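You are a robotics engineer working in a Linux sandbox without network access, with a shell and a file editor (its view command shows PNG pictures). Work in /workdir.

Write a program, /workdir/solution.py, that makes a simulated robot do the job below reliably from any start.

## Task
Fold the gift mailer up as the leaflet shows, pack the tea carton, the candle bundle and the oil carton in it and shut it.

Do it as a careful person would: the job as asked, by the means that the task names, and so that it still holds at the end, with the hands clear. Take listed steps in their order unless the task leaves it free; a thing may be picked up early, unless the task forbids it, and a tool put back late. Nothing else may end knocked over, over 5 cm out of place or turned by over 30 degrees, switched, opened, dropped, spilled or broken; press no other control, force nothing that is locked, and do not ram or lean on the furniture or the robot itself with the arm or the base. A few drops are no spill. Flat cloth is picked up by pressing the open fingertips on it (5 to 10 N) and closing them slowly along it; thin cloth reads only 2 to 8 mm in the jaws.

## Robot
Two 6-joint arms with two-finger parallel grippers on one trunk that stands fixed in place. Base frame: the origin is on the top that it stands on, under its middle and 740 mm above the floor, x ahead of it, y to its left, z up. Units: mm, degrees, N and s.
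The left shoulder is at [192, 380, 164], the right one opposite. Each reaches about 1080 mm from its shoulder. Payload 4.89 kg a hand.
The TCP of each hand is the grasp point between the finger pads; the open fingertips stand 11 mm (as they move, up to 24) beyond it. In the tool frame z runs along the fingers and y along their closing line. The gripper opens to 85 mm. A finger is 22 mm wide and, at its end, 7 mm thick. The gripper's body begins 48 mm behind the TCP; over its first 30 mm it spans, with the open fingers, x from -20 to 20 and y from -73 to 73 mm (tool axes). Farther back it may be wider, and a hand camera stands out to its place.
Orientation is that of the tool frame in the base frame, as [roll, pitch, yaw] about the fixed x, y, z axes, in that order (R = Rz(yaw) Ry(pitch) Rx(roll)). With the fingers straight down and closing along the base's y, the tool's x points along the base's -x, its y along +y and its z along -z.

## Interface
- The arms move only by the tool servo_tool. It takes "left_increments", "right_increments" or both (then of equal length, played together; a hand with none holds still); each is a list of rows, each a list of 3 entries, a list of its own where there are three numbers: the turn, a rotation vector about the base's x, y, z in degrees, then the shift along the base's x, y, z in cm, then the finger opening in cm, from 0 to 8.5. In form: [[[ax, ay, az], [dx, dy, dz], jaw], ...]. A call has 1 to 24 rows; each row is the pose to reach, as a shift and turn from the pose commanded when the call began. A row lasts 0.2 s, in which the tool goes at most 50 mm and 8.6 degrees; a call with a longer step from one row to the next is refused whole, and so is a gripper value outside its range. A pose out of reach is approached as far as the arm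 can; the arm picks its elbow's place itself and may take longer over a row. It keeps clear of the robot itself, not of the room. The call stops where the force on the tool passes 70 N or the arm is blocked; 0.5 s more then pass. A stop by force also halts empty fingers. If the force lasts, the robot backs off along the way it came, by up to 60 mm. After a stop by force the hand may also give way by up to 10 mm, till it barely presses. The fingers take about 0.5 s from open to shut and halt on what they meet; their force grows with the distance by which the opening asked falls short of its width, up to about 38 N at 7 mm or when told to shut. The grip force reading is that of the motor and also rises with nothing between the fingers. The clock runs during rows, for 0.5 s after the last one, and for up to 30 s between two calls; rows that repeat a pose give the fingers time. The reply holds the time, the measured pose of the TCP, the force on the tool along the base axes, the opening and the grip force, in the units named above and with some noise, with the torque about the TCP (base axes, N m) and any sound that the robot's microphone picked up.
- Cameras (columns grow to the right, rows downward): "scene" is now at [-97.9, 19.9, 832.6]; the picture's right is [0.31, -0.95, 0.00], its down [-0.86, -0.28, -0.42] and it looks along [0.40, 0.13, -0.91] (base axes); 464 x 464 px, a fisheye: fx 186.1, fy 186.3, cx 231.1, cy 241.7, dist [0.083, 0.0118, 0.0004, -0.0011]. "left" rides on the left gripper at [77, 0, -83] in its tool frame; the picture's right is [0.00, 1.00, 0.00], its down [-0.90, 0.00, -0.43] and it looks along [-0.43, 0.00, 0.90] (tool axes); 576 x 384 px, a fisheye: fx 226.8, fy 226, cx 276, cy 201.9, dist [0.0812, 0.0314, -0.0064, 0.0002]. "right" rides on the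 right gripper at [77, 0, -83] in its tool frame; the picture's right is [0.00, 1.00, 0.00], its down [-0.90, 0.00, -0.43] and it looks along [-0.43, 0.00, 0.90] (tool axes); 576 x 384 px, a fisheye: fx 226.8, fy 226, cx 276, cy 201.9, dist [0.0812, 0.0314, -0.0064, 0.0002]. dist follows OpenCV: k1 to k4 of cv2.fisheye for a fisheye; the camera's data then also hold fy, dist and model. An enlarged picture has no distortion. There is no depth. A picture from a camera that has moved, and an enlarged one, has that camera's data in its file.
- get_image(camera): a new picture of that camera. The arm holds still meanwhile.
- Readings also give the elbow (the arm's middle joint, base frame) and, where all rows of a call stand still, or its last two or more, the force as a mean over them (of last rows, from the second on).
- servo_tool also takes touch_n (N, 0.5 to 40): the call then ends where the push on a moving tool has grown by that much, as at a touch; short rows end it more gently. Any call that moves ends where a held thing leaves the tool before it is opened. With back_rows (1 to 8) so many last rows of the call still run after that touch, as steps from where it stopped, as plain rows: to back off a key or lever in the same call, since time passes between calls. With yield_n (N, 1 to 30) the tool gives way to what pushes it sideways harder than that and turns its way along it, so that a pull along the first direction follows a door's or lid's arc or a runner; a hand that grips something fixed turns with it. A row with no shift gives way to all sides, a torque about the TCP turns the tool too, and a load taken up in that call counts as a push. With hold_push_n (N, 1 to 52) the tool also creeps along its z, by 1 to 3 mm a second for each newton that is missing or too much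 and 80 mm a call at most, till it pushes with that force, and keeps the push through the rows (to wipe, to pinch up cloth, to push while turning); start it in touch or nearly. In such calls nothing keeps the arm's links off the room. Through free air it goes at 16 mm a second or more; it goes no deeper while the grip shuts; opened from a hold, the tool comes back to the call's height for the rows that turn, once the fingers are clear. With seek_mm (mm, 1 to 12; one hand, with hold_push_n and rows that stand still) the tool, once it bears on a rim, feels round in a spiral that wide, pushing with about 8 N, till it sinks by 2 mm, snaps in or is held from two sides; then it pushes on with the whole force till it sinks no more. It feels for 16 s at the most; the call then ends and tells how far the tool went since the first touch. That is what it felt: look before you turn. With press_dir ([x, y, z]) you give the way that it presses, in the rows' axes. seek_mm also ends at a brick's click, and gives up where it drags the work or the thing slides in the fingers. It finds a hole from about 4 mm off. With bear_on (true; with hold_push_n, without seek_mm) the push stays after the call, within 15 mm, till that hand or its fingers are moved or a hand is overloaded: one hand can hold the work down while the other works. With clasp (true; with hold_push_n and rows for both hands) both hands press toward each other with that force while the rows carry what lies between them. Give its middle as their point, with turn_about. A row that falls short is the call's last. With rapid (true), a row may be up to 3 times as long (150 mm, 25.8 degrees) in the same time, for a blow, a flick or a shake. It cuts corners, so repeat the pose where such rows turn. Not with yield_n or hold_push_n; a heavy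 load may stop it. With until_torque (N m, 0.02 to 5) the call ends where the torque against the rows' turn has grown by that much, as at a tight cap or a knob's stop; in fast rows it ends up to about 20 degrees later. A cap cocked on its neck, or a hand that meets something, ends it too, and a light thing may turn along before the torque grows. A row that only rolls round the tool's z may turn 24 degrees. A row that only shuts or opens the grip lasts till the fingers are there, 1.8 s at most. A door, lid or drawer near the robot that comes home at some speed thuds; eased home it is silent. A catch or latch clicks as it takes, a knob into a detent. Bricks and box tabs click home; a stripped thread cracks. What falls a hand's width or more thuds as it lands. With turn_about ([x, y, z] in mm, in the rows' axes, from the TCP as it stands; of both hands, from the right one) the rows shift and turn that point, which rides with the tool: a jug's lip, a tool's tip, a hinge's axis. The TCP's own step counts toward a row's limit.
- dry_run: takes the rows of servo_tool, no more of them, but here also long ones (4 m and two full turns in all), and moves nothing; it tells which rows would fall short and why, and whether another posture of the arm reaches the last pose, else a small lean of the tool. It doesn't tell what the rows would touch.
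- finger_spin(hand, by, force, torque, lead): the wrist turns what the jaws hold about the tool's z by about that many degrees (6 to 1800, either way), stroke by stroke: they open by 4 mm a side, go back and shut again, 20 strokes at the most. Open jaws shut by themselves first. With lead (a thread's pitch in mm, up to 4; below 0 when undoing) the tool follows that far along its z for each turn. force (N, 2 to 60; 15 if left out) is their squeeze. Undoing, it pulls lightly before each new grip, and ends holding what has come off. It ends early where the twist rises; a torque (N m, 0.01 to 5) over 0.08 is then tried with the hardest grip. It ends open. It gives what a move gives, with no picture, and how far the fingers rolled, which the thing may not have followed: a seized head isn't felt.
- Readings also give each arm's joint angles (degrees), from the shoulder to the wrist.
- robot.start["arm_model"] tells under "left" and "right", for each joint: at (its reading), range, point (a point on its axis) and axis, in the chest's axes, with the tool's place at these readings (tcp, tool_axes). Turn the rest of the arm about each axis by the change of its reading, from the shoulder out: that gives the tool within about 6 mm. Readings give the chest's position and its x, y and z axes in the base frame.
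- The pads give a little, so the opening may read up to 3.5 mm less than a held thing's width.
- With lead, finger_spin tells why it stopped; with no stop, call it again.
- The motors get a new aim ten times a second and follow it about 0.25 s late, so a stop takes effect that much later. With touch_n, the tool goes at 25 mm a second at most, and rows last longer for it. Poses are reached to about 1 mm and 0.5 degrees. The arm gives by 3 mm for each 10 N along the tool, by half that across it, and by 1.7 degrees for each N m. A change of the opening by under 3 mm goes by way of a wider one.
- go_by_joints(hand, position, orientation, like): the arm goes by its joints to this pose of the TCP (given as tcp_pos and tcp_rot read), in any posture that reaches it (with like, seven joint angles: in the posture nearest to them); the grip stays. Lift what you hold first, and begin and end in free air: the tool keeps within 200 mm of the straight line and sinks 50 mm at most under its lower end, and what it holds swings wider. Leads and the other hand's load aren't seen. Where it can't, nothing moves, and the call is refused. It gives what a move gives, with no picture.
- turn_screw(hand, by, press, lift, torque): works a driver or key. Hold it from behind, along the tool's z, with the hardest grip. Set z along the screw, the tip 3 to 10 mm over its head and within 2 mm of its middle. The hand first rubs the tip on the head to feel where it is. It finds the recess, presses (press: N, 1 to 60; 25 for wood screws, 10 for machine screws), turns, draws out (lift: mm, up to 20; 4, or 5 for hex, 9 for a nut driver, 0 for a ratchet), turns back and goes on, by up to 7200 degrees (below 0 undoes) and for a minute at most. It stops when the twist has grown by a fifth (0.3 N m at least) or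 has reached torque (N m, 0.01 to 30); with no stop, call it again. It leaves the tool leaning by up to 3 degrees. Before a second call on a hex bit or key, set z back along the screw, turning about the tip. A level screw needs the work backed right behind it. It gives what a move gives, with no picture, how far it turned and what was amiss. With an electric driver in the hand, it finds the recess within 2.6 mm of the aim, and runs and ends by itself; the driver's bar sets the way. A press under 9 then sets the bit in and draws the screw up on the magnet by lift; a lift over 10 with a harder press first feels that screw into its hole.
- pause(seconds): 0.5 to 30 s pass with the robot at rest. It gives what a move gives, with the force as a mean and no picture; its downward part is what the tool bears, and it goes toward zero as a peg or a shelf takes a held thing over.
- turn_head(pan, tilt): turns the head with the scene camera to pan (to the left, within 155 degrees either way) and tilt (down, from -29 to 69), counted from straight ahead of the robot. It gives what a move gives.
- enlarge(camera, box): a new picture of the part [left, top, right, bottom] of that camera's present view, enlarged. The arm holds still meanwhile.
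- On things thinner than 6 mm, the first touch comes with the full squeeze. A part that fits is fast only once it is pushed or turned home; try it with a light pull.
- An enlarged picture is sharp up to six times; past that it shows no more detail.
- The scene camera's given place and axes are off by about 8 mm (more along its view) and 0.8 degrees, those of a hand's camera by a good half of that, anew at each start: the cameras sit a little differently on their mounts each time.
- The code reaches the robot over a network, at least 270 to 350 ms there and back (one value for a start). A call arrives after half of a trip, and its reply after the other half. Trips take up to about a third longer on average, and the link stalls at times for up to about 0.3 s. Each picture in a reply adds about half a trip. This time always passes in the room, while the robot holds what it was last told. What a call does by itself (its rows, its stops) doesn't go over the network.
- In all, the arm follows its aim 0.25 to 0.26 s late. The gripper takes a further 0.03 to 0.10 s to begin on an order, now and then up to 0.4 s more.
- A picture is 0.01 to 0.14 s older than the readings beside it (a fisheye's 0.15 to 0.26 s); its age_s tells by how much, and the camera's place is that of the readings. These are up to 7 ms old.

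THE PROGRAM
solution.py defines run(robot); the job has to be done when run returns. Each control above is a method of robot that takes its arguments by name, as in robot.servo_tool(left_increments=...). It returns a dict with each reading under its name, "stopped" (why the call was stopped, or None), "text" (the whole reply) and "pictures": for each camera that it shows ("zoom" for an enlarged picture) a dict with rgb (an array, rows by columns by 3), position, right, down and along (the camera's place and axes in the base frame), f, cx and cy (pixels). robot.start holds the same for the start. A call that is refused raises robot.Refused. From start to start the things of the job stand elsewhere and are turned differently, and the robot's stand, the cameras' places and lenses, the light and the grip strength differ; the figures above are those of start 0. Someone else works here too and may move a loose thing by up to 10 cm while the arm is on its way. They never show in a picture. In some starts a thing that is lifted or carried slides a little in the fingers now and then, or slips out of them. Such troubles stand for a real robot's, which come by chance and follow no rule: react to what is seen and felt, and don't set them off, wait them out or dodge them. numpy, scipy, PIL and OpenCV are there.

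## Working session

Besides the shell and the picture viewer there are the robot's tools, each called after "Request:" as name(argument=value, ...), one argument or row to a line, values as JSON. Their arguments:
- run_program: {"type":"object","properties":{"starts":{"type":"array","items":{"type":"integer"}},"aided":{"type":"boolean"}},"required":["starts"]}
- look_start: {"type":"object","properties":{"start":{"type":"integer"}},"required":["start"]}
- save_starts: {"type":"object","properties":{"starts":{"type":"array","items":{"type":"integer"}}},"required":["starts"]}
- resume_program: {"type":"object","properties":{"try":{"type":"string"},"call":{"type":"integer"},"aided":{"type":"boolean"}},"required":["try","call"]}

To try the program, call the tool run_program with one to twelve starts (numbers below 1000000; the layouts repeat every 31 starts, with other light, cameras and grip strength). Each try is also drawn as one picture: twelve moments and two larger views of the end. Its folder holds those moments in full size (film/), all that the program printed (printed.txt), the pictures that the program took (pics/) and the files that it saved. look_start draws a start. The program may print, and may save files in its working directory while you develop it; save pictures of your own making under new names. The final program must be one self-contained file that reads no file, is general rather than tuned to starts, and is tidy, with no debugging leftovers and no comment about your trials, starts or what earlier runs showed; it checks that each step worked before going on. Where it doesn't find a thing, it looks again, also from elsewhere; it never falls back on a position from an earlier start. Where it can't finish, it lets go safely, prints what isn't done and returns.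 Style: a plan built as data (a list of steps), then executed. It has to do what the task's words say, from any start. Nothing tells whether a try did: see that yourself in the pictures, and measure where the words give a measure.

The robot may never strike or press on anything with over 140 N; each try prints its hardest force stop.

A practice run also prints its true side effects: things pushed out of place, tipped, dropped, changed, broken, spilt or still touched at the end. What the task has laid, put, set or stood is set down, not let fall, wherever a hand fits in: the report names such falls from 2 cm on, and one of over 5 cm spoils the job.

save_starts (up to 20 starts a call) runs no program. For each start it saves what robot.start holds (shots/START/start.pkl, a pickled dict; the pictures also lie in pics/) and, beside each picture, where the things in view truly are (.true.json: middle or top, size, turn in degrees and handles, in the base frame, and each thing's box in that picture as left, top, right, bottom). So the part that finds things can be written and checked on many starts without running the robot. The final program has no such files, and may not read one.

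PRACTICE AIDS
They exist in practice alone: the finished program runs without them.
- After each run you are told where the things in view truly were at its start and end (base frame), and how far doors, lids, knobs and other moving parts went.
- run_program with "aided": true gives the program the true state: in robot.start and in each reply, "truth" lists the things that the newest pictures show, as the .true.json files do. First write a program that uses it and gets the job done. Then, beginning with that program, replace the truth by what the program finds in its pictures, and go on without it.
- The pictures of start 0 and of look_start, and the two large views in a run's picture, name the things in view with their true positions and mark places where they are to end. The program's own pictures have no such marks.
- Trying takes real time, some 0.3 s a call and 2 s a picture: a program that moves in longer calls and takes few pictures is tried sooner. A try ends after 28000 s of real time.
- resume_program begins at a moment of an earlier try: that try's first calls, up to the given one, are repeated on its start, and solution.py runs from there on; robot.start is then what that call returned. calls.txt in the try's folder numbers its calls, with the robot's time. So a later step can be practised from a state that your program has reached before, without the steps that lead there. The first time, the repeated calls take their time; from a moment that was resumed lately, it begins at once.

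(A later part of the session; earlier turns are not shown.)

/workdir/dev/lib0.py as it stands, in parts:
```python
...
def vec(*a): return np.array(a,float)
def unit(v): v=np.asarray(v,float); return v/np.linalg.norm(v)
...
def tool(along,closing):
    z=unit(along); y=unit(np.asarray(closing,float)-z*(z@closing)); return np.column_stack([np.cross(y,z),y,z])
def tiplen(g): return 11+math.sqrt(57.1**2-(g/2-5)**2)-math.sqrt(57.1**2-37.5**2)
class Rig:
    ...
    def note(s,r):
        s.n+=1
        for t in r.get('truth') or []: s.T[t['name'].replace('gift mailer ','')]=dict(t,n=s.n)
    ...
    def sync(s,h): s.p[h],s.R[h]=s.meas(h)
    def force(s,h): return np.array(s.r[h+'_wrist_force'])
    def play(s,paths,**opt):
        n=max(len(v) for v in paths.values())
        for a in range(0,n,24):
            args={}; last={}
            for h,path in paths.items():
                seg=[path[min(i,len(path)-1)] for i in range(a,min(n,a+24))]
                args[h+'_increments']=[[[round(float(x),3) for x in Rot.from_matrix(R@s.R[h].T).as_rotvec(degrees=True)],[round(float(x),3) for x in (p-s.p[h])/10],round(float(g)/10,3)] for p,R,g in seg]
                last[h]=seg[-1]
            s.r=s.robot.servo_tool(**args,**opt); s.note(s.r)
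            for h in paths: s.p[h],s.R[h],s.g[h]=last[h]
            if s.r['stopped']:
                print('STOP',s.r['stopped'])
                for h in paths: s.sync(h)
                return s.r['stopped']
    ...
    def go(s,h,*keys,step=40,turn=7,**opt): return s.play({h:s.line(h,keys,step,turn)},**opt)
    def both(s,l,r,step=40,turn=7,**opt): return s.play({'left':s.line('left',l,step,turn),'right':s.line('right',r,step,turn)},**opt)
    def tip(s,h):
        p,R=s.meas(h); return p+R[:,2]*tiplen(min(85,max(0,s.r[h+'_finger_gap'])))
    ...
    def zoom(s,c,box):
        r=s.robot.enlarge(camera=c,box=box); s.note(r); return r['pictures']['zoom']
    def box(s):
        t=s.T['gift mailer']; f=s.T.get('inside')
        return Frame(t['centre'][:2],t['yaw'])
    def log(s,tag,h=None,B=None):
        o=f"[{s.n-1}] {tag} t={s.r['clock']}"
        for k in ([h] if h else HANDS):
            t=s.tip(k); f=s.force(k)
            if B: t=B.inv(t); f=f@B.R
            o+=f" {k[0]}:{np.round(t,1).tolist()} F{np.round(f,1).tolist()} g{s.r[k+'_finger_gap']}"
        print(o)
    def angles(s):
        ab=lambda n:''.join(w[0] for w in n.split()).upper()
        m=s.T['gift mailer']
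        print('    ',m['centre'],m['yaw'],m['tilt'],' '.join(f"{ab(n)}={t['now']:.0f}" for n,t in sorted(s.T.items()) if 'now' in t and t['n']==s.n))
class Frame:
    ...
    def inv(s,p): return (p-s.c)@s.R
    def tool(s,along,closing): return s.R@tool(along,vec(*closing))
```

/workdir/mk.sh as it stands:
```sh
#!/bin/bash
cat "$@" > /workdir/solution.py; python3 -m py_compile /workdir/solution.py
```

Request:
resume_program(
  try="008_start0",
  call=9,
  aided=true,
)

```text
start 0: the program ran to its end; ended at 50 s after 16 calls; force stops 1, the hardest at 70 N; side effects: gift is still touched; picture: runs/009_start0/film.png
truly, at the start (base frame, mm): gift mailer middle [206.0, 221.0, 2.0], turned 106.0 degrees; tea carton middle [333.0, 618.0, 18.0], turned -91.0 degrees; gift mailer inside top [202.0, 220.0, 3.0], turned 106.0 degrees; candle bundle middle [173.0, 625.0, 18.0], turned -96.0 degrees; oil carton middle [253.0, 622.0, 20.0], turned -91.0 degrees; order board middle [248.0, 622.0, 4.0], turned -93.0 degrees; gift mailer left front ear middle [330.0, 128.0, 2.0], turned to -0.0 degrees (shut 90.0, open 0.0); gift mailer left inner wall middle [262.0, 22.0, 2.0], turned to 0.0 degrees (shut 90.0, open 0.0); gift mailer left wall top middle [252.0, 57.0, 2.0], turned to 0.0 degrees (shut 90.0, open 0.0); gift mailer left outer wall middle [242.0, 93.0, 2.0], turned to 0.0 degrees (shut 90.0, open 0.0); gift mailer front wall middle [297.0, 247.0, 2.0], turned to 0.0 degrees (shut 90.0, open 0.0)
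truly, at the end (base frame, mm): gift mailer middle [280.0, 63.0, 2.0], turned 95.0 degrees; tea carton middle [333.0, 618.0, 18.0], turned -91.0 degrees; gift mailer inside top [276.0, 63.0, 3.0], turned 95.0 degrees; candle bundle middle [173.0, 625.0, 18.0], turned -96.0 degrees; oil carton middle [253.0, 622.0, 20.0], turned -91.0 degrees; gift mailer right outer wall middle [268.0, 195.0, 2.0], turned to 0.0 degrees (shut 90.0, open 0.0); gift mailer right wall top middle [265.0, 232.0, 2.0], turned to 0.0 degrees (shut 90.0, open 0.0); gift mailer right front ear middle [363.0, 194.0, 2.0], turned to 0.0 degrees (shut 90.0, open 0.0); gift mailer right back ear middle [175.0, 177.0, 2.0], turned to 0.0 degrees (shut 90.0, open 0.0); gift mailer front wall middle [375.0, 72.0, 2.0], turned to 0.1 degrees (shut 90.0, open 0.0); gift mailer back wall middle [185.0, 55.0, 2.0], turned to 0.0 degrees (shut 90.0, open 0.0); gift mailer right inner wall middle [261.0, 269.0, 2.0], turned to 0.0 degrees (shut 90.0, open 0.0); gift mailer left wall top middle [295.0, -106.0, 2.0], turned to -0.2 degrees (shut 90.0, open 0.0); gift mailer left inner wall middle [299.0, -142.0, 2.0], turned to 0.2 degrees (shut 90.0, open 0.0); gift mailer left outer wall middle [292.0, -69.0, 2.0], turned to 0.1 degrees (shut 90.0, open 0.0); gift mailer left back ear middle [197.0, -67.0, 2.0], turned to 0.0 degrees (shut 90.0, open 0.0)
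truly, parts that move: gift mailer left front ear turns from 90 (shut) to 0 (open) degrees: -0 at the start, -0 to -0 on the way, 0 at the end; gift mailer left inner wall turns from 90 (shut) to 0 (open) degrees: 0 at the start, -0.2 to 0.3 on the way, 0.2 at the end; gift mailer left wall top turns from 90 (shut) to 0 (open) degrees: 0 at the start, -0.3 to 0.3 on the way, -0.2 at the end; gift mailer left outer wall turns from 90 (shut) to 0 (open) degrees: 0 at the start, 0 to 0.2 on the way, 0.1 at the end; gift mailer front wall turns from 90 (shut) to 0 (open) degrees: 0 at the start, 0 to 0.1 on the way, 0.1 at the end; gift mailer left back ear turns from 90 (shut) to 0 (open) degrees: 0 at the start, 0 to 0 on the way, 0 at the end; gift mailer back wall turns from 90 (shut) to 0 (open) degrees: -0 at the start, -0 to -0 on the way, 0 at the end; gift mailer left lid wing turns from 90 (shut) to 0 (open) degrees: 0 at the start, 0 to 0.1 on the way, 0.1 at the end
[279.  64.   0.] 95.0
STOP stopped in row 6 (left hand): the force on the tool changed by as much as was asked; the commanded pose now lies on the row's line, as far along as the tool got
[2] hold t=26.1 l:[60.2, 0.6, 3.7] F[0.4, -0.6, 0.7] g0.0 r:[-254.1, -1.0, 10.0] F[0.2, 0.6, 0.4] g0.2
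STOP stopped in row 8 (right hand): the force on the tool passed its limit at 70 N (the readings are from after the stop); the commanded pose is now the measured one
[4] table t=30.0 l:[60.1, -0.9, 3.1] F[0.2, -0.2, 3.9] g0.0 r:[-254.2, -1.3, -0.8] F[0.3, 0.7, -0.1] g0.2
[5] up t=31.1 r:[-255.0, -0.2, -0.7] F[-0.2, 0.2, -0.2] g0.2
STOP stopped in row 4 (right hand): the force on the tool changed by as much as was asked; the commanded pose now lies on the row's line, as far along as the tool got
[6] edge t=32.8 r:[-252.6, 0.2, -0.8] F[-0.4, 0.3, -0.4] g0.2
     [280.0, 63.0, 2.0] 95.0 0 BW=0 FW=0 LBE=0 LIW=0 LOW=0 LWT=-0 RBE=0 RFE=0 RIW=0 ROW=0 RWT=0
[7] arc 3 t=34.3 r:[-251.0, -0.3, 7.5] F[0.6, 0.0, -0.6] g0.2
     [280.0, 63.0, 2.0] 95.0 0 BW=0 FW=0 LBE=0 LIW=0 LOW=0 LWT=-0 RBE=0 RFE=0 RIW=0 ROW=0 RWT=0
[8] arc 6 t=35.5 r:[-249.9, 0.7, 15.5] F[0.0, -0.6, 0.3] g0.2
     [280.0, 63.0, 2.0] 95.0 0 BW=0 FW=0 LBE=0 LIW=0 LOW=0 LWT=-0 RBE=0 RFE=0 RIW=0 ROW=0 RWT=0
[9] arc 10 t=37.0 r:[-249.2, 0.4, 25.2] F[-0.3, -1.4, -0.4] g0.2
     [280.0, 63.0, 2.0] 95.0 0 BW=0 FW=0 LBE=0 LIW=0 LOW=0 LWT=-0 RBE=0 RFE=0 RIW=0 ROW=0 RWT=0
[10] arc 15 t=38.8 r:[-247.1, -0.7, 37.9] F[-0.8, 0.4, 0.4] g0.2
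     [280.0, 63.0, 2.0] 95.0 0 BW=0 FW=0 LBE=0 LIW=0 LOW=0 LWT=-0 RBE=0 RFE=0 RIW=0 ROW=0 RWT=0
[11] arc 20 t=40.5 r:[-242.9, -1.0, 50.7] F[1.1, -0.3, -0.1] g0.2
     [280.0, 63.0, 2.0] 95.0 0 BW=0 FW=0 LBE=0 LIW=0 LOW=0 LWT=-0 RBE=0 RFE=0 RIW=0 ROW=0 RWT=0
[12] arc 30 t=42.8 r:[-231.3, -0.6, 73.5] F[-0.2, 0.6, -0.3] g0.2
     [280.0, 63.0, 2.0] 95.0 0 BW=0 FW=0 LBE=0 LIW=0 LOW=0 LWT=-0 RBE=0 RFE=0 RIW=0 ROW=0 RWT=0
[13] arc 40 t=45.1 r:[-216.7, 0.3, 93.5] F[-0.1, 1.2, 1.0] g0.2
     [280.0, 63.0, 2.0] 95.0 0 BW=0 FW=0 LBE=0 LIW=0 LOW=0 LWT=-0 RBE=0 RFE=0 RIW=0 ROW=0 RWT=0
[14] arc 50 t=47.4 r:[-198.2, 0.2, 111.9] F[-0.0, -0.2, -0.3] g0.2
     [280.0, 63.0, 2.0] 95.0 0 BW=0 FW=0 LBE=0 LIW=0 LOW=0 LWT=-0 RBE=0 RFE=0 RIW=0 ROW=0 RWT=0
[15] arc 60 t=49.7 r:[-177.9, 0.0, 125.2] F[-0.2, 0.3, 0.5] g0.2
     [280.0, 63.0, 2.0] 95.0 0 BW=0 FW=0 LBE=0 LIW=0 LOW=0 LWT=-0 RBE=0 RFE=0 RIW=0 ROW=0 RWT=0
```

```bash
cd /workdir; python3 - <<'E'
s=open('dev/lib0.py').read()
s=s.replace("def tiplen(g): return 11+math.sqrt(57.1**2-(g/2-5)**2)-math.sqrt(57.1**2-37.5**2)","def tiplen(g): return float(np.interp(g,[0,10,20,30,45,60,72,85],[23.9,24.1,24.0,23.4,21.7,19.0,15.7,11]))")
s=s.replace("print('STOP',s.r['stopped'])","print('STOP',s.r['stopped'][:90])")
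open('dev/lib0.py','w').write(s)
E
cat > dev/e1.py <<'E'
def run(robot):
    g=Rig(robot); B=g.box(); print(B.c,B.yaw)
    R=B.tool(-Z,X); h='right'
    g.go(h,(B(-265,0,100),R,0),(B(-265,0,10),R,0)); g.log('a',h,B)
    for i in range(3): g.go(h,(B(-265,0,10),R,0)); g.log('still',h,B)
    g.r=robot.pause(seconds=3); g.log('pause',h,B)
    for z in (9.5,9,8.5,8,8.5,9,9.5,10): g.go(h,(B(-265,0,z),R,0)); g.log(f'z{z}',h,B)
    for u in (-260,-255,-250,-255,-260,-265): g.go(h,(B(u,0,10),R,0)); g.log(f'u{u}',h,B)
    for z in (3,1,0,-1,-2,-3,-4,-2,0,1,2): g.go(h,(B(-265,0,z),R,0),step=1); g.log(f'z{z}',h,B)
E
./mk.sh dev/lib0.py dev/e1.py
```

```text
(no output)
```

Request:
resume_program(
  try="008_start0",
  call=9,
  aided=true,
)

```text
start 0: the program ran to its end; ended at 57 s after 30 calls; force stops 0; side effects: none; picture: runs/010_start0/film.png
truly, at the start (base frame, mm): gift mailer middle [206.0, 221.0, 2.0], turned 106.0 degrees; tea carton middle [333.0, 618.0, 18.0], turned -91.0 degrees; gift mailer inside top [202.0, 220.0, 3.0], turned 106.0 degrees; candle bundle middle [173.0, 625.0, 18.0], turned -96.0 degrees; oil carton middle [253.0, 622.0, 20.0], turned -91.0 degrees; order board middle [248.0, 622.0, 4.0], turned -93.0 degrees; gift mailer left front ear middle [330.0, 128.0, 2.0], turned to -0.0 degrees (shut 90.0, open 0.0); gift mailer left inner wall middle [262.0, 22.0, 2.0], turned to 0.0 degrees (shut 90.0, open 0.0); gift mailer left wall top middle [252.0, 57.0, 2.0], turned to 0.0 degrees (shut 90.0, open 0.0); gift mailer left outer wall middle [242.0, 93.0, 2.0], turned to 0.0 degrees (shut 90.0, open 0.0); gift mailer front wall middle [297.0, 247.0, 2.0], turned to 0.0 degrees (shut 90.0, open 0.0)
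truly, at the end (base frame, mm): gift mailer middle [279.0, 64.0, 2.0], turned 95.0 degrees; tea carton middle [333.0, 618.0, 18.0], turned -91.0 degrees; gift mailer inside top [275.0, 63.0, 3.0], turned 95.0 degrees; candle bundle middle [173.0, 625.0, 18.0], turned -96.0 degrees; oil carton middle [253.0, 622.0, 20.0], turned -91.0 degrees; gift mailer left inner wall middle [297.0, -142.0, 2.0], turned to 0.2 degrees (shut 90.0, open 0.0); gift mailer left wall top middle [294.0, -106.0, 2.0], turned to -0.2 degrees (shut 90.0, open 0.0); gift mailer left outer wall middle [291.0, -68.0, 2.0], turned to 0.0 degrees (shut 90.0, open 0.0); gift mailer left back ear middle [196.0, -67.0, 2.0], turned to 0.0 degrees (shut 90.0, open 0.0); gift mailer left front ear middle [384.0, -50.0, 2.0], turned to 0.0 degrees (shut 90.0, open 0.0); gift mailer left lid wing middle [100.0, -66.0, 2.0], turned to 0.1 degrees (shut 90.0, open 0.0); gift mailer front wall middle [374.0, 72.0, 2.0], turned to 0.1 degrees (shut 90.0, open 0.0); gift mailer back wall middle [183.0, 55.0, 2.0], turned to -0.0 degrees (shut 90.0, open 0.0); order board middle [248.0, 622.0, 4.0], turned -93.0 degrees; gift mailer lid middle [90.0, 46.0, 2.0], turned to 0.0 degrees (shut 90.0, open 0.0); gift mailer tuck flap middle [0.0, 38.0, 2.0], turned to -0.0 degrees (shut 90.0, open 0.0)
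truly, parts that move: gift mailer left front ear turns from 90 (shut) to 0 (open) degrees: -0 at the start, -0 to -0 on the way, 0 at the end; gift mailer left inner wall turns from 90 (shut) to 0 (open) degrees: 0 at the start, 0 to 0.2 on the way, 0.2 at the end; gift mailer left wall top turns from 90 (shut) to 0 (open) degrees: 0 at the start, -0.2 to 0 on the way, -0.2 at the end; gift mailer left outer wall turns from 90 (shut) to 0 (open) degrees: 0 at the start, 0 to 0 on the way, 0 at the end; gift mailer front wall turns from 90 (shut) to 0 (open) degrees: 0 at the start, 0 to 0.1 on the way, 0.1 at the end; gift mailer left back ear turns from 90 (shut) to 0 (open) degrees: 0 at the start, 0 to 0 on the way, 0 at the end; gift mailer left lid wing turns from 90 (shut) to 0 (open) degrees: 0.1 at the start, 0.1 to 0.1 on the way, 0.1 at the end; gift mailer back wall turns from 90 (shut) to 0 (open) degrees: -0 at the start, -0 to -0 on the way, -0 at the end
[279.  64.   0.] 95.0
[1] a t=21.0 r:[-265.2, 0.9, 8.0] F[0.0, -0.6, 0.5] g0.0
[2] still t=22.1 r:[-265.2, 0.9, 8.1] F[0.6, -0.2, -0.3] g0.0
[3] still t=23.2 r:[-265.2, 0.9, 8.1] F[0.3, 0.6, -0.8] g0.0
[4] still t=24.3 r:[-265.2, 0.9, 8.1] F[0.6, 0.3, -0.3] g0.0
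[4] pause t=28.2 r:[-265.2, 0.9, 8.1] F[-0.3, -0.2, -0.5] g0.0
[5] z9.5 t=29.2 r:[-265.7, 0.1, 8.0] F[0.2, -0.1, 0.4] g0.0
[6] z9 t=30.4 r:[-265.9, -1.0, 8.2] F[-0.2, 0.1, -0.3] g0.0
[7] z8.5 t=31.4 r:[-265.8, -0.8, 7.0] F[-0.5, -0.1, -0.4] g0.0
[8] z8 t=32.5 r:[-265.8, -0.8, 7.0] F[0.0, 0.2, -0.4] g0.0
[9] z8.5 t=33.6 r:[-265.8, -0.8, 7.0] F[-0.1, -1.0, 0.4] g0.0
[10] z9 t=34.8 r:[-265.9, -1.3, 7.9] F[0.3, -0.4, -0.5] g0.0
[11] z9.5 t=35.9 r:[-265.8, -1.1, 7.8] F[-0.8, 0.4, 0.4] g0.0
[12] z10 t=37.0 r:[-265.5, -1.0, 9.0] F[-0.2, -0.7, 0.3] g0.0
[13] u-260 t=38.0 r:[-260.7, -0.7, 8.8] F[0.6, 0.4, 0.0] g0.0
[14] u-255 t=39.2 r:[-256.2, 0.2, 8.7] F[-0.4, -0.2, 0.0] g0.0
[15] u-250 t=40.2 r:[-251.1, -0.3, 7.5] F[0.3, -0.2, 0.0] g0.0
[16] u-255 t=41.3 r:[-255.9, -0.6, 8.3] F[-0.3, 1.1, 0.3] g0.0
[17] u-260 t=42.4 r:[-260.5, -0.2, 8.0] F[-0.2, 0.1, 0.3] g0.0
[18] u-265 t=43.4 r:[-266.1, -0.7, 8.0] F[0.4, -0.5, 0.2] g0.0
[19] z3 t=45.7 r:[-266.4, -0.7, 1.9] F[0.2, 0.3, 0.3] g0.0
[20] z1 t=47.0 r:[-265.3, -0.5, 0.1] F[0.1, 0.2, 0.8] g0.0
[21] z0 t=48.1 r:[-265.4, -0.5, 0.1] F[2.9, -0.8, 5.4] g0.0
[22] z-1 t=49.2 r:[-265.5, -0.5, 0.1] F[3.1, 2.5, 6.2] g0.0
[23] z-2 t=50.2 r:[-265.4, -0.5, 0.1] F[-0.8, 2.6, 10.4] g0.0
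[24] z-3 t=51.4 r:[-265.5, -0.5, 0.1] F[-0.9, 1.8, 9.0] g0.0
[25] z-4 t=52.5 r:[-265.5, -0.5, 0.1] F[2.9, 1.0, 16.1] g0.0
[26] z-2 t=53.7 r:[-265.5, -0.5, 0.1] F[3.3, 2.3, 9.7] g0.0
[27] z0 t=55.1 r:[-265.4, -0.5, 0.1] F[0.5, 1.0, 3.7] g0.0
[28] z1 t=56.3 r:[-265.4, -0.5, 0.1] F[-0.4, 0.7, 0.6] g0.0
[29] z2 t=57.3 r:[-265.4, -0.5, 1.1] F[-0.6, -0.2, 0.0] g0.0
```

```bash
cd /workdir; cat > dev/e1.py <<'E'
def run(robot):
    g=Rig(robot); B=g.box(); print(B.c,B.yaw)
    RL=B.tool(vec(-0.4,0,-1),X); R=B.tool(-Z,X)
    g.both([(B(60,0,150),RL,0),(B(60,0,12),RL,0)],[(B(-255,0,100),R,0),(B(-255,0,10),R,0)])
    g.sync('left'); g.sync('right')
    g.both([(B(60,0,4),RL,0,2),(B(60,0,-4),RL,0,1)],[(B(-255,0,1.2),R,0,2)]); g.log('hold',None,B)
    h='right'; z0=1.2
    g.go(h,(B(-235,0,z0),R,0),step=1,touch_n=4); g.log('edge',None,B); g.angles()
    u0=B.inv(g.tip(h))[0]; r=-98.5-u0-7
    for a in (0,1,3,6,10,15,20,30,40,50,60):
        t=np.radians(a); rr=r-1.5-a*0.02
        g.go(h,(B(-98.5-7-rr*np.cos(t),0,z0+rr*np.sin(t)),R,0),step=4); g.log(f'arc {a}',h,B); g.angles()
    g.zoom('scene',[150,150,310,310])
E
./mk.sh dev/lib0.py dev/e1.py
```

```text
(no output)
```

Request:
resume_program(
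  try="008_start0",
  call=9,
  aided=true,
)

```text
start 0: the program ran to its end; ended at 49 s after 15 calls; force stops 0; side effects: gift is still touched; picture: runs/011_start0/film.png
truly, at the start (base frame, mm): gift mailer middle [206.0, 221.0, 2.0], turned 106.0 degrees; tea carton middle [333.0, 618.0, 18.0], turned -91.0 degrees; gift mailer inside top [202.0, 220.0, 3.0], turned 106.0 degrees; candle bundle middle [173.0, 625.0, 18.0], turned -96.0 degrees; oil carton middle [253.0, 622.0, 20.0], turned -91.0 degrees; order board middle [248.0, 622.0, 4.0], turned -93.0 degrees; gift mailer left front ear middle [330.0, 128.0, 2.0], turned to -0.0 degrees (shut 90.0, open 0.0); gift mailer left inner wall middle [262.0, 22.0, 2.0], turned to 0.0 degrees (shut 90.0, open 0.0); gift mailer left wall top middle [252.0, 57.0, 2.0], turned to 0.0 degrees (shut 90.0, open 0.0); gift mailer left outer wall middle [242.0, 93.0, 2.0], turned to 0.0 degrees (shut 90.0, open 0.0); gift mailer front wall middle [297.0, 247.0, 2.0], turned to 0.0 degrees (shut 90.0, open 0.0)
truly, at the end (base frame, mm): gift mailer middle [279.0, 64.0, 2.0], turned 95.0 degrees; tea carton middle [333.0, 618.0, 18.0], turned -91.0 degrees; gift mailer inside top [275.0, 63.0, 3.0], turned 95.0 degrees; candle bundle middle [173.0, 625.0, 18.0], turned -96.0 degrees; oil carton middle [253.0, 622.0, 20.0], turned -91.0 degrees; gift mailer right outer wall middle [267.0, 196.0, 2.0], turned to 0.0 degrees (shut 90.0, open 0.0); gift mailer right wall top middle [264.0, 233.0, 2.0], turned to 0.0 degrees (shut 90.0, open 0.0); gift mailer right front ear middle [362.0, 194.0, 2.0], turned to 0.0 degrees (shut 90.0, open 0.0); gift mailer right back ear middle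 [174.0, 177.0, 2.0], turned to 0.0 degrees (shut 90.0, open 0.0); gift mailer front wall middle [374.0, 72.0, 2.0], turned to 0.1 degrees (shut 90.0, open 0.0); gift mailer back wall middle [184.0, 55.0, 2.0], turned to 0.0 degrees (shut 90.0, open 0.0); gift mailer right inner wall middle [260.0, 269.0, 2.0], turned to 0.0 degrees (shut 90.0, open 0.0); gift mailer left wall top middle [294.0, -106.0, 2.0], turned to -0.2 degrees (shut 90.0, open 0.0); gift mailer left inner wall middle [298.0, -142.0, 2.0], turned to 0.2 degrees (shut 90.0, open 0.0); gift mailer left outer wall middle [291.0, -68.0, 2.0], turned to 0.0 degrees (shut 90.0, open 0.0); gift mailer left back ear middle [196.0, -67.0, 2.0], turned to 0.0 degrees (shut 90.0, open 0.0)
truly, parts that move: gift mailer left front ear turns from 90 (shut) to 0 (open) degrees: -0 at the start, -0 to -0 on the way, 0 at the end; gift mailer left inner wall turns from 90 (shut) to 0 (open) degrees: 0 at the start, 0 to 0.2 on the way, 0.2 at the end; gift mailer left wall top turns from 90 (shut) to 0 (open) degrees: 0 at the start, -0.2 to 0 on the way, -0.2 at the end; gift mailer left outer wall turns from 90 (shut) to 0 (open) degrees: 0 at the start, 0 to 0 on the way, 0 at the end; gift mailer front wall turns from 90 (shut) to 0 (open) degrees: 0 at the start, 0 to 0.1 on the way, 0.1 at the end; gift mailer left back ear turns from 90 (shut) to 0 (open) degrees: 0 at the start, 0 to 0 on the way, 0 at the end; gift mailer left lid wing turns from 90 (shut) to 0 (open) degrees: 0.1 at the start, 0.1 to 0.1 on the way, 0.1 at the end; gift mailer back wall turns from 90 (shut) to 0 (open) degrees: -0 at the start, -0 to -0 on the way, 0 at the end
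[279.  64.   0.] 95.0
[2] hold t=27.4 l:[60.4, -2.6, 3.2] F[3.1, 6.4, 25.6] g0.0 r:[-256.6, 0.3, -0.0] F[-0.5, 1.1, 0.7] g0.2
STOP stopped in row 5 (right hand): the force on the tool changed by as much as was asked; the 
[3] edge t=29.4 l:[60.0, -3.3, 4.0] F[-0.6, 0.1, 4.4] g0.0 r:[-253.0, -0.0, -0.0] F[-1.1, -0.0, 0.1] g0.2
     [279.0, 64.0, 2.0] 95.0 0 BW=-0 FW=0 LBE=0 LIW=0 LOW=0 LWT=-0 RBE=0 RFE=0 RIW=0 ROW=0 RWT=0
[4] arc 0 t=30.4 r:[-251.9, -0.2, 0.2] F[-0.5, 0.3, 0.8] g0.2
     [279.0, 64.0, 2.0] 95.0 0 BW=-0 FW=0 LBE=0 LIW=0 LOW=0 LWT=-0 RBE=0 RFE=0 RIW=0 ROW=0 RWT=0
[5] arc 1 t=31.4 r:[-251.8, 1.1, 2.2] F[0.3, 0.8, 0.3] g0.2
     [279.0, 64.0, 2.0] 95.0 0 BW=-0 FW=0 LBE=0 LIW=0 LOW=0 LWT=-0 RBE=0 RFE=0 RIW=0 ROW=0 RWT=0
[6] arc 3 t=32.7 r:[-251.9, 0.1, 8.0] F[0.4, -0.0, -0.9] g0.2
     [279.0, 64.0, 2.0] 95.0 0 BW=0 FW=0 LBE=0 LIW=0 LOW=0 LWT=-0 RBE=0 RFE=0 RIW=0 ROW=0 RWT=0
[7] arc 6 t=34.0 r:[-250.8, 0.9, 15.8] F[1.0, -0.3, -0.5] g0.2
     [279.0, 64.0, 2.0] 95.0 0 BW=0 FW=0 LBE=0 LIW=0 LOW=0 LWT=-0 RBE=0 RFE=0 RIW=0 ROW=0 RWT=0
[8] arc 10 t=35.5 r:[-250.0, 1.0, 25.2] F[-0.1, -1.0, 0.4] g0.2
     [279.0, 64.0, 2.0] 95.0 0 BW=0 FW=0 LBE=0 LIW=0 LOW=0 LWT=-0 RBE=0 RFE=0 RIW=0 ROW=0 RWT=0
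[9] arc 15 t=37.2 r:[-246.9, -0.1, 38.2] F[0.4, -0.4, -0.6] g0.2
     [279.0, 64.0, 2.0] 95.0 0 BW=0 FW=0 LBE=0 LIW=0 LOW=0 LWT=-0 RBE=0 RFE=0 RIW=0 ROW=0 RWT=0
[10] arc 20 t=38.8 r:[-242.9, -0.0, 51.9] F[-0.3, 0.4, -0.1] g0.2
     [279.0, 64.0, 2.0] 95.0 0 BW=0 FW=0 LBE=0 LIW=0 LOW=0 LWT=-0 RBE=0 RFE=0 RIW=0 ROW=0 RWT=0
[11] arc 30 t=41.2 r:[-232.0, 0.2, 73.6] F[0.2, -0.3, -0.4] g0.2
     [279.0, 64.0, 2.0] 95.0 0 BW=0 FW=0 LBE=0 LIW=0 LOW=0 LWT=-0 RBE=0 RFE=0 RIW=0 ROW=0 RWT=0
[12] arc 40 t=43.5 r:[-217.2, 0.9, 94.0] F[0.6, -0.5, 0.5] g0.2
     [279.0, 64.0, 2.0] 95.0 0 BW=0 FW=0 LBE=0 LIW=0 LOW=0 LWT=-0 RBE=0 RFE=0 RIW=0 ROW=0 RWT=0
[13] arc 50 t=45.7 r:[-199.2, 0.2, 112.4] F[-0.0, -0.3, -0.8] g0.2
     [279.0, 64.0, 2.0] 95.0 0 BW=0 FW=0 LBE=0 LIW=0 LOW=0 LWT=-0 RBE=0 RFE=0 RIW=0 ROW=0 RWT=0
[14] arc 60 t=48.0 r:[-179.0, -0.3, 125.9] F[0.4, -0.1, 0.1] g0.2
     [279.0, 64.0, 2.0] 95.0 0 BW=0 FW=0 LBE=0 LIW=0 LOW=0 LWT=-0 RBE=0 RFE=0 RIW=0 ROW=0 RWT=0
```

```bash
cd /workdir; cat > dev/e1.py <<'E'
def run(robot):
    g=Rig(robot); B=g.box(); print(B.c,B.yaw)
    RL=B.tool(vec(-0.4,0,-1),X); R=B.tool(-Z,X)
    g.both([(B(60,0,150),RL,0),(B(60,0,12),RL,0)],[(B(-255,0,100),R,0),(B(-255,0,10),R,0)])
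    g.sync('left'); g.sync('right')
    g.both([(B(60,0,4),RL,0,2),(B(60,0,-4),RL,0,1)],[(B(-255,0,2.2),R,0,2)]); g.log('hold',None,B)
    h='right'; z0=2.2
    for u in np.arange(-250,-235,1.5):
        g.go(h,(B(u,0,z0),R,0)); g.log(f'edge {u}',None,B)
        if (g.force(h)@B.R)[0]<-6: break
    r=-98.5-u-7
    for a in (1,3,6,10,15,20,30,40,50,60):
        t=np.radians(a); rr=r-a*0.02
        g.go(h,(B(-98.5-7-rr*np.cos(t),0,z0+rr*np.sin(t)),R,0),step=4); g.log(f'arc {a}',h,B); g.angles()
    g.zoom('scene',[150,150,310,310])
E
./mk.sh dev/lib0.py dev/e1.py
```

```text
(no output)
```

Request:
resume_program(
  try="008_start0",
  call=9,
  aided=true,
)

```text
start 0: the program ran to its end; ended at 52 s after 20 calls; force stops 0; side effects: gift is still touched; picture: runs/012_start0/film.png
truly, at the start (base frame, mm): gift mailer middle [206.0, 221.0, 2.0], turned 106.0 degrees; tea carton middle [333.0, 618.0, 18.0], turned -91.0 degrees; gift mailer inside top [202.0, 220.0, 3.0], turned 106.0 degrees; candle bundle middle [173.0, 625.0, 18.0], turned -96.0 degrees; oil carton middle [253.0, 622.0, 20.0], turned -91.0 degrees; order board middle [248.0, 622.0, 4.0], turned -93.0 degrees; gift mailer left front ear middle [330.0, 128.0, 2.0], turned to -0.0 degrees (shut 90.0, open 0.0); gift mailer left inner wall middle [262.0, 22.0, 2.0], turned to 0.0 degrees (shut 90.0, open 0.0); gift mailer left wall top middle [252.0, 57.0, 2.0], turned to 0.0 degrees (shut 90.0, open 0.0); gift mailer left outer wall middle [242.0, 93.0, 2.0], turned to 0.0 degrees (shut 90.0, open 0.0); gift mailer front wall middle [297.0, 247.0, 2.0], turned to 0.0 degrees (shut 90.0, open 0.0)
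truly, at the end (base frame, mm): gift mailer middle [280.0, 63.0, 2.0], turned 95.0 degrees; tea carton middle [333.0, 618.0, 18.0], turned -91.0 degrees; gift mailer inside top [276.0, 63.0, 3.0], turned 95.0 degrees; candle bundle middle [173.0, 625.0, 18.0], turned -96.0 degrees; oil carton middle [253.0, 622.0, 20.0], turned -91.0 degrees; gift mailer right outer wall middle [268.0, 195.0, 2.0], turned to 0.0 degrees (shut 90.0, open 0.0); gift mailer right wall top middle [264.0, 233.0, 2.0], turned to 0.0 degrees (shut 90.0, open 0.0); gift mailer right front ear middle [362.0, 194.0, 2.0], turned to 0.0 degrees (shut 90.0, open 0.0); gift mailer right back ear middle [175.0, 177.0, 2.0], turned to 0.0 degrees (shut 90.0, open 0.0); gift mailer front wall middle [375.0, 72.0, 2.0], turned to 0.1 degrees (shut 90.0, open 0.0); gift mailer back wall middle [184.0, 55.0, 2.0], turned to 0.0 degrees (shut 90.0, open 0.0); gift mailer left wall top middle [295.0, -106.0, 3.0], turned to -1.0 degrees (shut 90.0, open 0.0); gift mailer right inner wall middle [261.0, 269.0, 2.0], turned to 0.0 degrees (shut 90.0, open 0.0); gift mailer left inner wall middle [298.0, -142.0, 2.0], turned to -1.0 degrees (shut 90.0, open 0.0); gift mailer left outer wall middle [292.0, -69.0, 2.0], turned to 1.0 degrees (shut 90.0, open 0.0); gift mailer left back ear middle [197.0, -67.0, 2.0], turned to 0.0 degrees (shut 90.0, open 0.0)
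truly, parts that move: gift mailer left front ear turns from 90 (shut) to 0 (open) degrees: -0 at the start, -0 to -0 on the way, 0 at the end; gift mailer left inner wall turns from 90 (shut) to 0 (open) degrees: 0 at the start, -1 to 9.6 on the way, -1 at the end; gift mailer left wall top turns from 90 (shut) to 0 (open) degrees: 0 at the start, -1 to 10.2 on the way, -1 at the end; gift mailer left outer wall turns from 90 (shut) to 0 (open) degrees: 0 at the start, 0 to 9.2 on the way, 1 at the end; gift mailer front wall turns from 90 (shut) to 0 (open) degrees: 0 at the start, 0 to 0.1 on the way, 0.1 at the end; gift mailer left back ear turns from 90 (shut) to 0 (open) degrees: 0 at the start, 0 to 0 on the way, 0 at the end; gift mailer left lid wing turns from 90 (shut) to 0 (open) degrees: 0.1 at the start, 0.1 to 0.1 on the way, 0.1 at the end; gift mailer back wall turns from 90 (shut) to 0 (open) degrees: -0 at the start, -0 to -0 on the way, 0 at the end
64.   0.] 95.0
[2] hold t=27.6 l:[60.6, -2.5, 3.2] F[2.4, 6.3, 25.8] g0.0 r:[-256.1, -0.3, 1.5] F[-0.6, -0.4, -0.3] g0.2
[3] edge -250.0 t=28.7 l:[60.5, -2.6, 3.2] F[2.3, 4.8, 26.9] g0.0 r:[-251.7, 0.5, 1.3] F[0.1, 0.4, -0.2] g0.2
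[4] edge -248.5 t=29.7 l:[60.5, -2.6, 3.2] F[2.4, 6.0, 26.2] g0.0 r:[-250.7, 0.4, 0.3] F[-0.3, 0.1, 0.5] g0.2
[5] edge -247.0 t=30.8 l:[60.5, -2.6, 3.2] F[2.8, 5.9, 26.6] g0.0 r:[-249.0, 0.1, 0.6] F[-0.6, 0.8, 0.5] g0.2
[6] edge -245.5 t=31.9 l:[60.4, -2.6, 3.2] F[2.6, 5.2, 25.4] g0.0 r:[-248.0, 0.0, 0.5] F[0.5, -0.8, -0.3] g0.2
[7] edge -244.0 t=33.1 l:[60.4, -2.7, 3.2] F[2.8, 5.7, 25.6] g0.0 r:[-245.6, 0.9, 0.6] F[-1.1, -0.2, -0.6] g0.2
[8] edge -242.5 t=34.1 l:[60.4, -2.7, 3.2] F[2.8, 5.8, 26.4] g0.0 r:[-245.3, 0.9, 0.6] F[-4.1, 0.5, -0.1] g0.2
[9] edge -241.0 t=35.2 l:[60.4, -2.7, 3.2] F[2.1, 5.1, 26.6] g0.0 r:[-244.8, 0.7, 0.6] F[-7.6, 1.1, 0.6] g0.2
[10] arc 1 t=36.2 r:[-244.9, 0.8, 2.8] F[-7.0, 0.1, 0.0] g0.2
     [279.0, 63.0, 2.0] 95.0 0 BW=0 FW=0 LBE=0 LIW=1 LOW=0 LWT=1 RBE=0 RFE=0 RIW=0 ROW=0 RWT=0
[11] arc 3 t=37.5 r:[-244.6, 0.4, 7.9] F[-6.2, 1.5, 0.6] g0.2
     [279.0, 63.0, 2.0] 95.0 0 BW=0 FW=0 LBE=0 LIW=3 LOW=0 LWT=3 RBE=0 RFE=0 RIW=0 ROW=0 RWT=0
[12] arc 6 t=38.8 r:[-243.8, 0.5, 13.7] F[-5.3, 0.3, 1.0] g0.2
     [279.0, 63.0, 2.0] 95.0 0 BW=0 FW=0 LBE=0 LIW=5 LOW=1 LWT=5 RBE=0 RFE=0 RIW=0 ROW=0 RWT=0
[13] arc 10 t=40.4 r:[-241.8, 0.2, 24.5] F[-5.7, 1.2, 0.7] g0.2
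     [280.0, 63.0, 2.0] 95.0 0 BW=0 FW=0 LBE=0 LIW=6 LOW=3 LWT=7 RBE=0 RFE=0 RIW=0 ROW=0 RWT=0
[14] arc 15 t=41.9 r:[-239.1, 0.5, 35.9] F[-4.2, -0.9, -0.2] g0.2
     [280.0, 63.0, 2.0] 95.0 0 BW=0 FW=0 LBE=0 LIW=7 LOW=7 LWT=8 RBE=0 RFE=0 RIW=0 ROW=0 RWT=0
[15] arc 20 t=43.3 r:[-234.9, 0.6, 46.4] F[-3.4, 0.9, 0.0] g0.2
     [280.0, 63.0, 2.0] 95.0 0 BW=0 FW=0 LBE=0 LIW=10 LOW=9 LWT=10 RBE=0 RFE=0 RIW=0 ROW=0 RWT=0
[16] arc 30 t=45.5 r:[-224.2, -0.2, 68.1] F[-0.2, 0.4, -1.6] g0.2
     [280.0, 63.0, 2.0] 95.0 0 BW=0 FW=0 LBE=0 LIW=-1 LOW=1 LWT=-1 RBE=0 RFE=0 RIW=0 ROW=0 RWT=0
[17] arc 40 t=47.5 r:[-210.4, -0.1, 87.1] F[0.5, -0.7, -0.7] g0.2
     [280.0, 63.0, 2.0] 95.0 0 BW=0 FW=0 LBE=0 LIW=-1 LOW=1 LWT=-1 RBE=0 RFE=0 RIW=0 ROW=0 RWT=0
[18] arc 50 t=49.6 r:[-193.3, 0.1, 103.1] F[0.9, 0.2, -1.4] g0.2
     [280.0, 63.0, 2.0] 95.0 0 BW=0 FW=0 LBE=0 LIW=-1 LOW=1 LWT=-1 RBE=0 RFE=0 RIW=0 ROW=0 RWT=0
[19] arc 60 t=51.7 r:[-174.4, 0.8, 116.9] F[-0.1, -0.7, -0.1] g0.2
     [280.0, 63.0, 2.0] 95.0 0 BW=0 FW=0 LBE=0 LIW=-1 LOW=1 LWT=-1 RBE=0 RFE=0 RIW=0 ROW=0 RWT=0
```

```bash
cd /workdir; cat > dev/e1.py <<'E'
def run(robot):
    g=Rig(robot); B=g.box(); h='right'
    T=lambda a:B.tool(vec(np.sin(np.radians(a)),0,-np.cos(np.radians(a))),X)
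    def K(u,z,a): # leading corner of the shut fingers
        R=T(a); return (B(u,0,z)-R[:,1]*7,R,0)
    def seq(tag,*ks,step=6):
        g.go(h,*[K(*k) for k in ks],step=step); g.log(tag,h,B); g.angles()
    seq('a',(-234,2,0),(-232,20,0),(-222,42,10))
    seq('b',(-200,58,30))
    seq('c',(-170,55,45))
    seq('d',(-140,45,45))
    seq('back',(-200,30,45))
    seq('e',(-120,45,45))
    seq('back',(-190,30,45))
    seq('f',(-100,45,45))
    g.zoom('scene',[150,150,310,310])
    seq('back',(-180,30,45))
    g.r=robot.pause(seconds=10); g.note(g.r); g.angles()
    seq('f',(-100,45,45))
    g.r=robot.pause(seconds=10); g.note(g.r); g.angles()
    seq('back',(-180,30,45))
    g.zoom('scene',[150,150,310,310])
E
./mk.sh dev/lib0.py dev/e1.py; sed -n 17,20p runs/012_start0/calls.txt
```

```text
17 34.1 s servo_tool
18 35.2 s servo_tool
19 36.2 s servo_tool
20 37.5 s servo_tool
```

Request:
resume_program(
  try="012_start0",
  call=17,
  aided=true,
)

```text
start 0: the program ran to its end; ended at 87 s after 15 calls; force stops 1, the hardest at 70 N; side effects: gift right side is still touched; gift left inner is still touched; picture: runs/013_start0/film.png
truly, at the start (base frame, mm): gift mailer middle [206.0, 221.0, 2.0], turned 106.0 degrees; tea carton middle [333.0, 618.0, 18.0], turned -91.0 degrees; gift mailer inside top [202.0, 220.0, 3.0], turned 106.0 degrees; candle bundle middle [173.0, 625.0, 18.0], turned -96.0 degrees; oil carton middle [253.0, 622.0, 20.0], turned -91.0 degrees; order board middle [248.0, 622.0, 4.0], turned -93.0 degrees; gift mailer left front ear middle [330.0, 128.0, 2.0], turned to -0.0 degrees (shut 90.0, open 0.0); gift mailer left inner wall middle [262.0, 22.0, 2.0], turned to 0.0 degrees (shut 90.0, open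 0.0); gift mailer left wall top middle [252.0, 57.0, 2.0], turned to 0.0 degrees (shut 90.0, open 0.0); gift mailer left outer wall middle [242.0, 93.0, 2.0], turned to 0.0 degrees (shut 90.0, open 0.0); gift mailer front wall middle [297.0, 247.0, 2.0], turned to 0.0 degrees (shut 90.0, open 0.0)
truly, at the end (base frame, mm): gift mailer middle [295.0, -37.0, 2.0], turned 93.0 degrees; tea carton middle [333.0, 618.0, 18.0], turned -91.0 degrees; gift mailer inside top [291.0, -37.0, 3.0], turned 93.0 degrees; candle bundle middle [173.0, 625.0, 18.0], turned -96.0 degrees; oil carton middle [253.0, 622.0, 20.0], turned -91.0 degrees; gift mailer right wall top middle [286.0, 132.0, 2.0], turned to 0.4 degrees (shut 90.0, open 0.0); gift mailer right inner wall middle [285.0, 169.0, 2.0], turned to 0.0 degrees (shut 90.0, open 0.0); gift mailer right outer wall middle [288.0, 95.0, 2.0], turned to -0.0 degrees (shut 90.0, open 0.0); gift mailer left inner wall middle [302.0, -183.0, 22.0], turned to 137.2 degrees (shut 90.0, open 0.0); gift mailer left outer wall middle [301.0, -170.0, 2.0], turned to -0.0 degrees (shut 90.0, open 0.0); gift mailer left wall top middle [303.0, -207.0, 2.0], turned to 6.4 degrees (shut 90.0, open 0.0); gift mailer right back ear middle [195.0, 81.0, 2.0], turned to 0.1 degrees (shut 90.0, open 0.0); gift mailer left back ear middle [207.0, -164.0, 2.0], turned to 0.0 degrees (shut 90.0, open 0.0); gift mailer left front ear middle [395.0, -155.0, 2.0], turned to 0.0 degrees (shut 90.0, open 0.0); gift mailer right front ear middle [383.0, 90.0, 2.0], turned to 0.1 degrees (shut 90.0, open 0.0); gift mailer back wall middle [199.0, -42.0, 2.0], turned to -0.0 degrees (shut 90.0, open 0.0)
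truly, parts that move: gift mailer left front ear turns from 90 (shut) to 0 (open) degrees: -0 at the start, -0 to -0 on the way, 0 at the end; gift mailer left inner wall turns from 90 (shut) to 0 (open) degrees: 0 at the start, 0 to 139.8 on the way, 137.2 at the end; gift mailer left wall top turns from 90 (shut) to 0 (open) degrees: 0 at the start, -0.2 to 16.4 on the way, 6.4 at the end; gift mailer left outer wall turns from 90 (shut) to 0 (open) degrees: 0 at the start, -0.1 to 4.1 on the way, -0 at the end; gift mailer front wall turns from 90 (shut) to 0 (open) degrees: 0 at the start, 0 to 0.2 on the way, 0.2 at the end; gift mailer left back ear turns from 90 (shut) to 0 (open) degrees: 0 at the start, 0 to 0 on the way, 0 at the end; gift mailer left lid wing turns from 90 (shut) to 0 (open) degrees: 0.1 at the start, 0.1 to 0.1 on the way, 0.1 at the end; gift mailer back wall turns from 90 (shut) to 0 (open) degrees: -0 at the start, -0 to -0 on the way, -0 at the end
[1] a t=36.8 r:[-229.2, -0.7, 41.2] F[-6.1, 0.4, 2.6] g0.0
     [280.0, 64.0, 2.0] 95.0 0 BW=0 FW=0 LBE=0 LIW=20 LOW=-0 LWT=16 RBE=0 RFE=0 RIW=0 ROW=0 RWT=0
[2] b t=38.6 r:[-206.8, -0.8, 57.7] F[-7.1, 0.5, 8.0] g0.0
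     [280.0, 64.0, 2.0] 95.0 0 BW=0 FW=0 LBE=0 LIW=50 LOW=-0 LWT=12 RBE=0 RFE=0 RIW=0 ROW=0 RWT=0
[3] c t=40.7 r:[-174.0, -0.9, 51.0] F[-1.9, 1.3, 1.5] g0.0
     [280.0, 64.0, 2.0] 95.0 0 BW=0 FW=0 LBE=0 LFE=0 LIW=78 LOW=3 LWT=12 RBE=0 RFE=0 ROW=0 RWT=0
[4] d t=42.8 r:[-144.0, 0.2, 39.9] F[-2.3, 0.7, 0.7] g0.0
     [280.0, 64.0, 2.0] 95.0 0 BW=0 FW=0 LBE=0 LFE=0 LIW=117 LOW=4 LWT=13 RBE=0 RFE=0 ROW=0 RWT=0
[5] back t=45.8 r:[-203.1, -0.3, 24.8] F[0.3, 0.2, 0.0] g0.0
     [280.0, 64.0, 2.0] 95.0 0 BW=0 FW=0 LBE=0 LIW=59 LOW=0 LWT=4 RBE=0 RFE=0 RIW=0 ROW=0 RWT=0
[6] e t=49.5 r:[-124.0, -1.3, 40.6] F[-1.4, -0.9, 1.2] g0.0
     [280.0, 64.0, 2.0] 95.0 0 BW=0 FW=0 LBE=0 LFE=0 LIW=133 LOW=3 LWT=11 RBE=0 RFE=0 ROW=0 RWT=0
[7] back t=52.7 r:[-193.0, 0.2, 24.3] F[-0.0, 0.6, 0.4] g0.0
     [280.0, 64.0, 2.0] 95.0 0 BW=0 FW=0 LBE=0 LFE=0 LIW=70 LOW=-0 LWT=4 RBE=0 RFE=0 ROW=0 RWT=0
[8] f t=56.8 r:[-103.4, -0.1, 40.8] F[-0.8, -0.7, 1.0] g0.0
     [280.0, 64.0, 2.0] 95.0 0 BW=0 FW=0 LBE=0 LFE=0 LIW=140 LOW=2 LWT=10 RBE=0 RFE=0 ROW=0 RWT=0
STOP stopped in row 5 (left hand): the force on the tool passed its limit at 70 N (the readings
[10] back t=59.0 r:[-116.8, -1.5, 40.4] F[0.2, 0.9, 0.4] g0.0
     [283.0, 54.0, 2.0] 95.0 0 BW=0 FW=0 LBE=0 LFE=0 LIW=140 LOW=1 LWT=9 RBE=0 RFE=0 ROW=0 RWT=-0
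     [283.0, 54.0, 2.0] 95.0 0 BW=0 FW=0 LBE=0 LFE=0 LIW=140 LOW=1 LWT=9 RBE=0 RFE=0 ROW=0 RWT=-0
[12] f t=71.2 r:[-105.8, 0.4, 38.7] F[0.2, -0.8, 0.9] g0.0
     [283.0, 54.0, 2.0] 95.0 0 BW=0 FW=0 LBE=0 LFE=0 LIW=121 LOW=-0 LWT=7 RBE=0 RFE=0 ROW=0 RWT=-0
     [283.0, 54.0, 2.0] 95.0 0 BW=0 FW=0 LBE=0 LFE=0 LIW=120 LOW=-0 LWT=7 RBE=0 RFE=0 ROW=0 RWT=-0
[14] back t=86.1 r:[-184.9, 0.4, 25.3] F[3.5, 0.5, 3.6] g0.0
     [295.0, -37.0, 2.0] 93.0 0 BW=-0 LBE=0 LFE=0 LIW=137 LOW=-0 LWT=6 RBE=0 RFE=0 RIW=0 ROW=-0 RWT=0
```

```bash
cd /workdir; cat >> dev/lib0.py <<'E'
def lean(d,a):
    """finger direction leaning a degrees from straight down toward d"""
    return unit(d)*math.sin(math.radians(a))-Z*math.cos(math.radians(a))
def corner(B,p,n,along,closing,gap=0):
    """key whose tip edge, the one foremost against the normal n, lies at p"""
    R=tool(along,closing); off=np.zeros(3)
    for ax,w in ((R[:,1],7+gap/2),(R[:,0],11)):
        if abs(ax@n)>0.02: off+=np.sign(ax@n)*w*ax
    return (B(p+off),B.R@R,gap)
E
cat > dev/e1.py <<'E'
def run(robot):
    g=Rig(robot); B=g.box(); h='right'
    H=vec(-173.5,0,1.5)
    def K(th,r,a,off=0):
        t=np.radians(th); d=vec(-np.cos(t),0,np.sin(t)); n=vec(-np.sin(t),0,-np.cos(t))
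        return corner(B,H+d*r+n*(1.5+off),n,lean(X,a),X)
    def seq(tag,*ks,step=8):
        g.go(h,*[K(*k) for k in ks],step=step); g.log(tag,h,B); g.angles()
    seq('rel',(30,45,45))
    for th,dw in ((90,0),(90,0),(90,10),(110,0),(130,0),(150,0),(150,0),(150,10),(165,0),(178,0)):
        path=[(t,45,float(np.interp(t,[90,150],[45,10]))) for t in list(range(40,th,15))+[th]]
        seq(f'to {th}',*path)
        if dw: g.r=robot.pause(seconds=dw); g.note(g.r); print(g.force(h))
        seq('rel',*path[::-1][1:],(30,45,45))
    g.r=robot.pause(seconds=20); g.note(g.r); g.angles()
E
./mk.sh dev/lib0.py dev/e1.py; sed -n 17,22p runs/013_start0/calls.txt
```

```text
17 34.1 s servo_tool
18 36.8 s servo_tool
19 38.6 s servo_tool
20 40.7 s servo_tool
21 42.8 s servo_tool
22 45.8 s servo_tool
```

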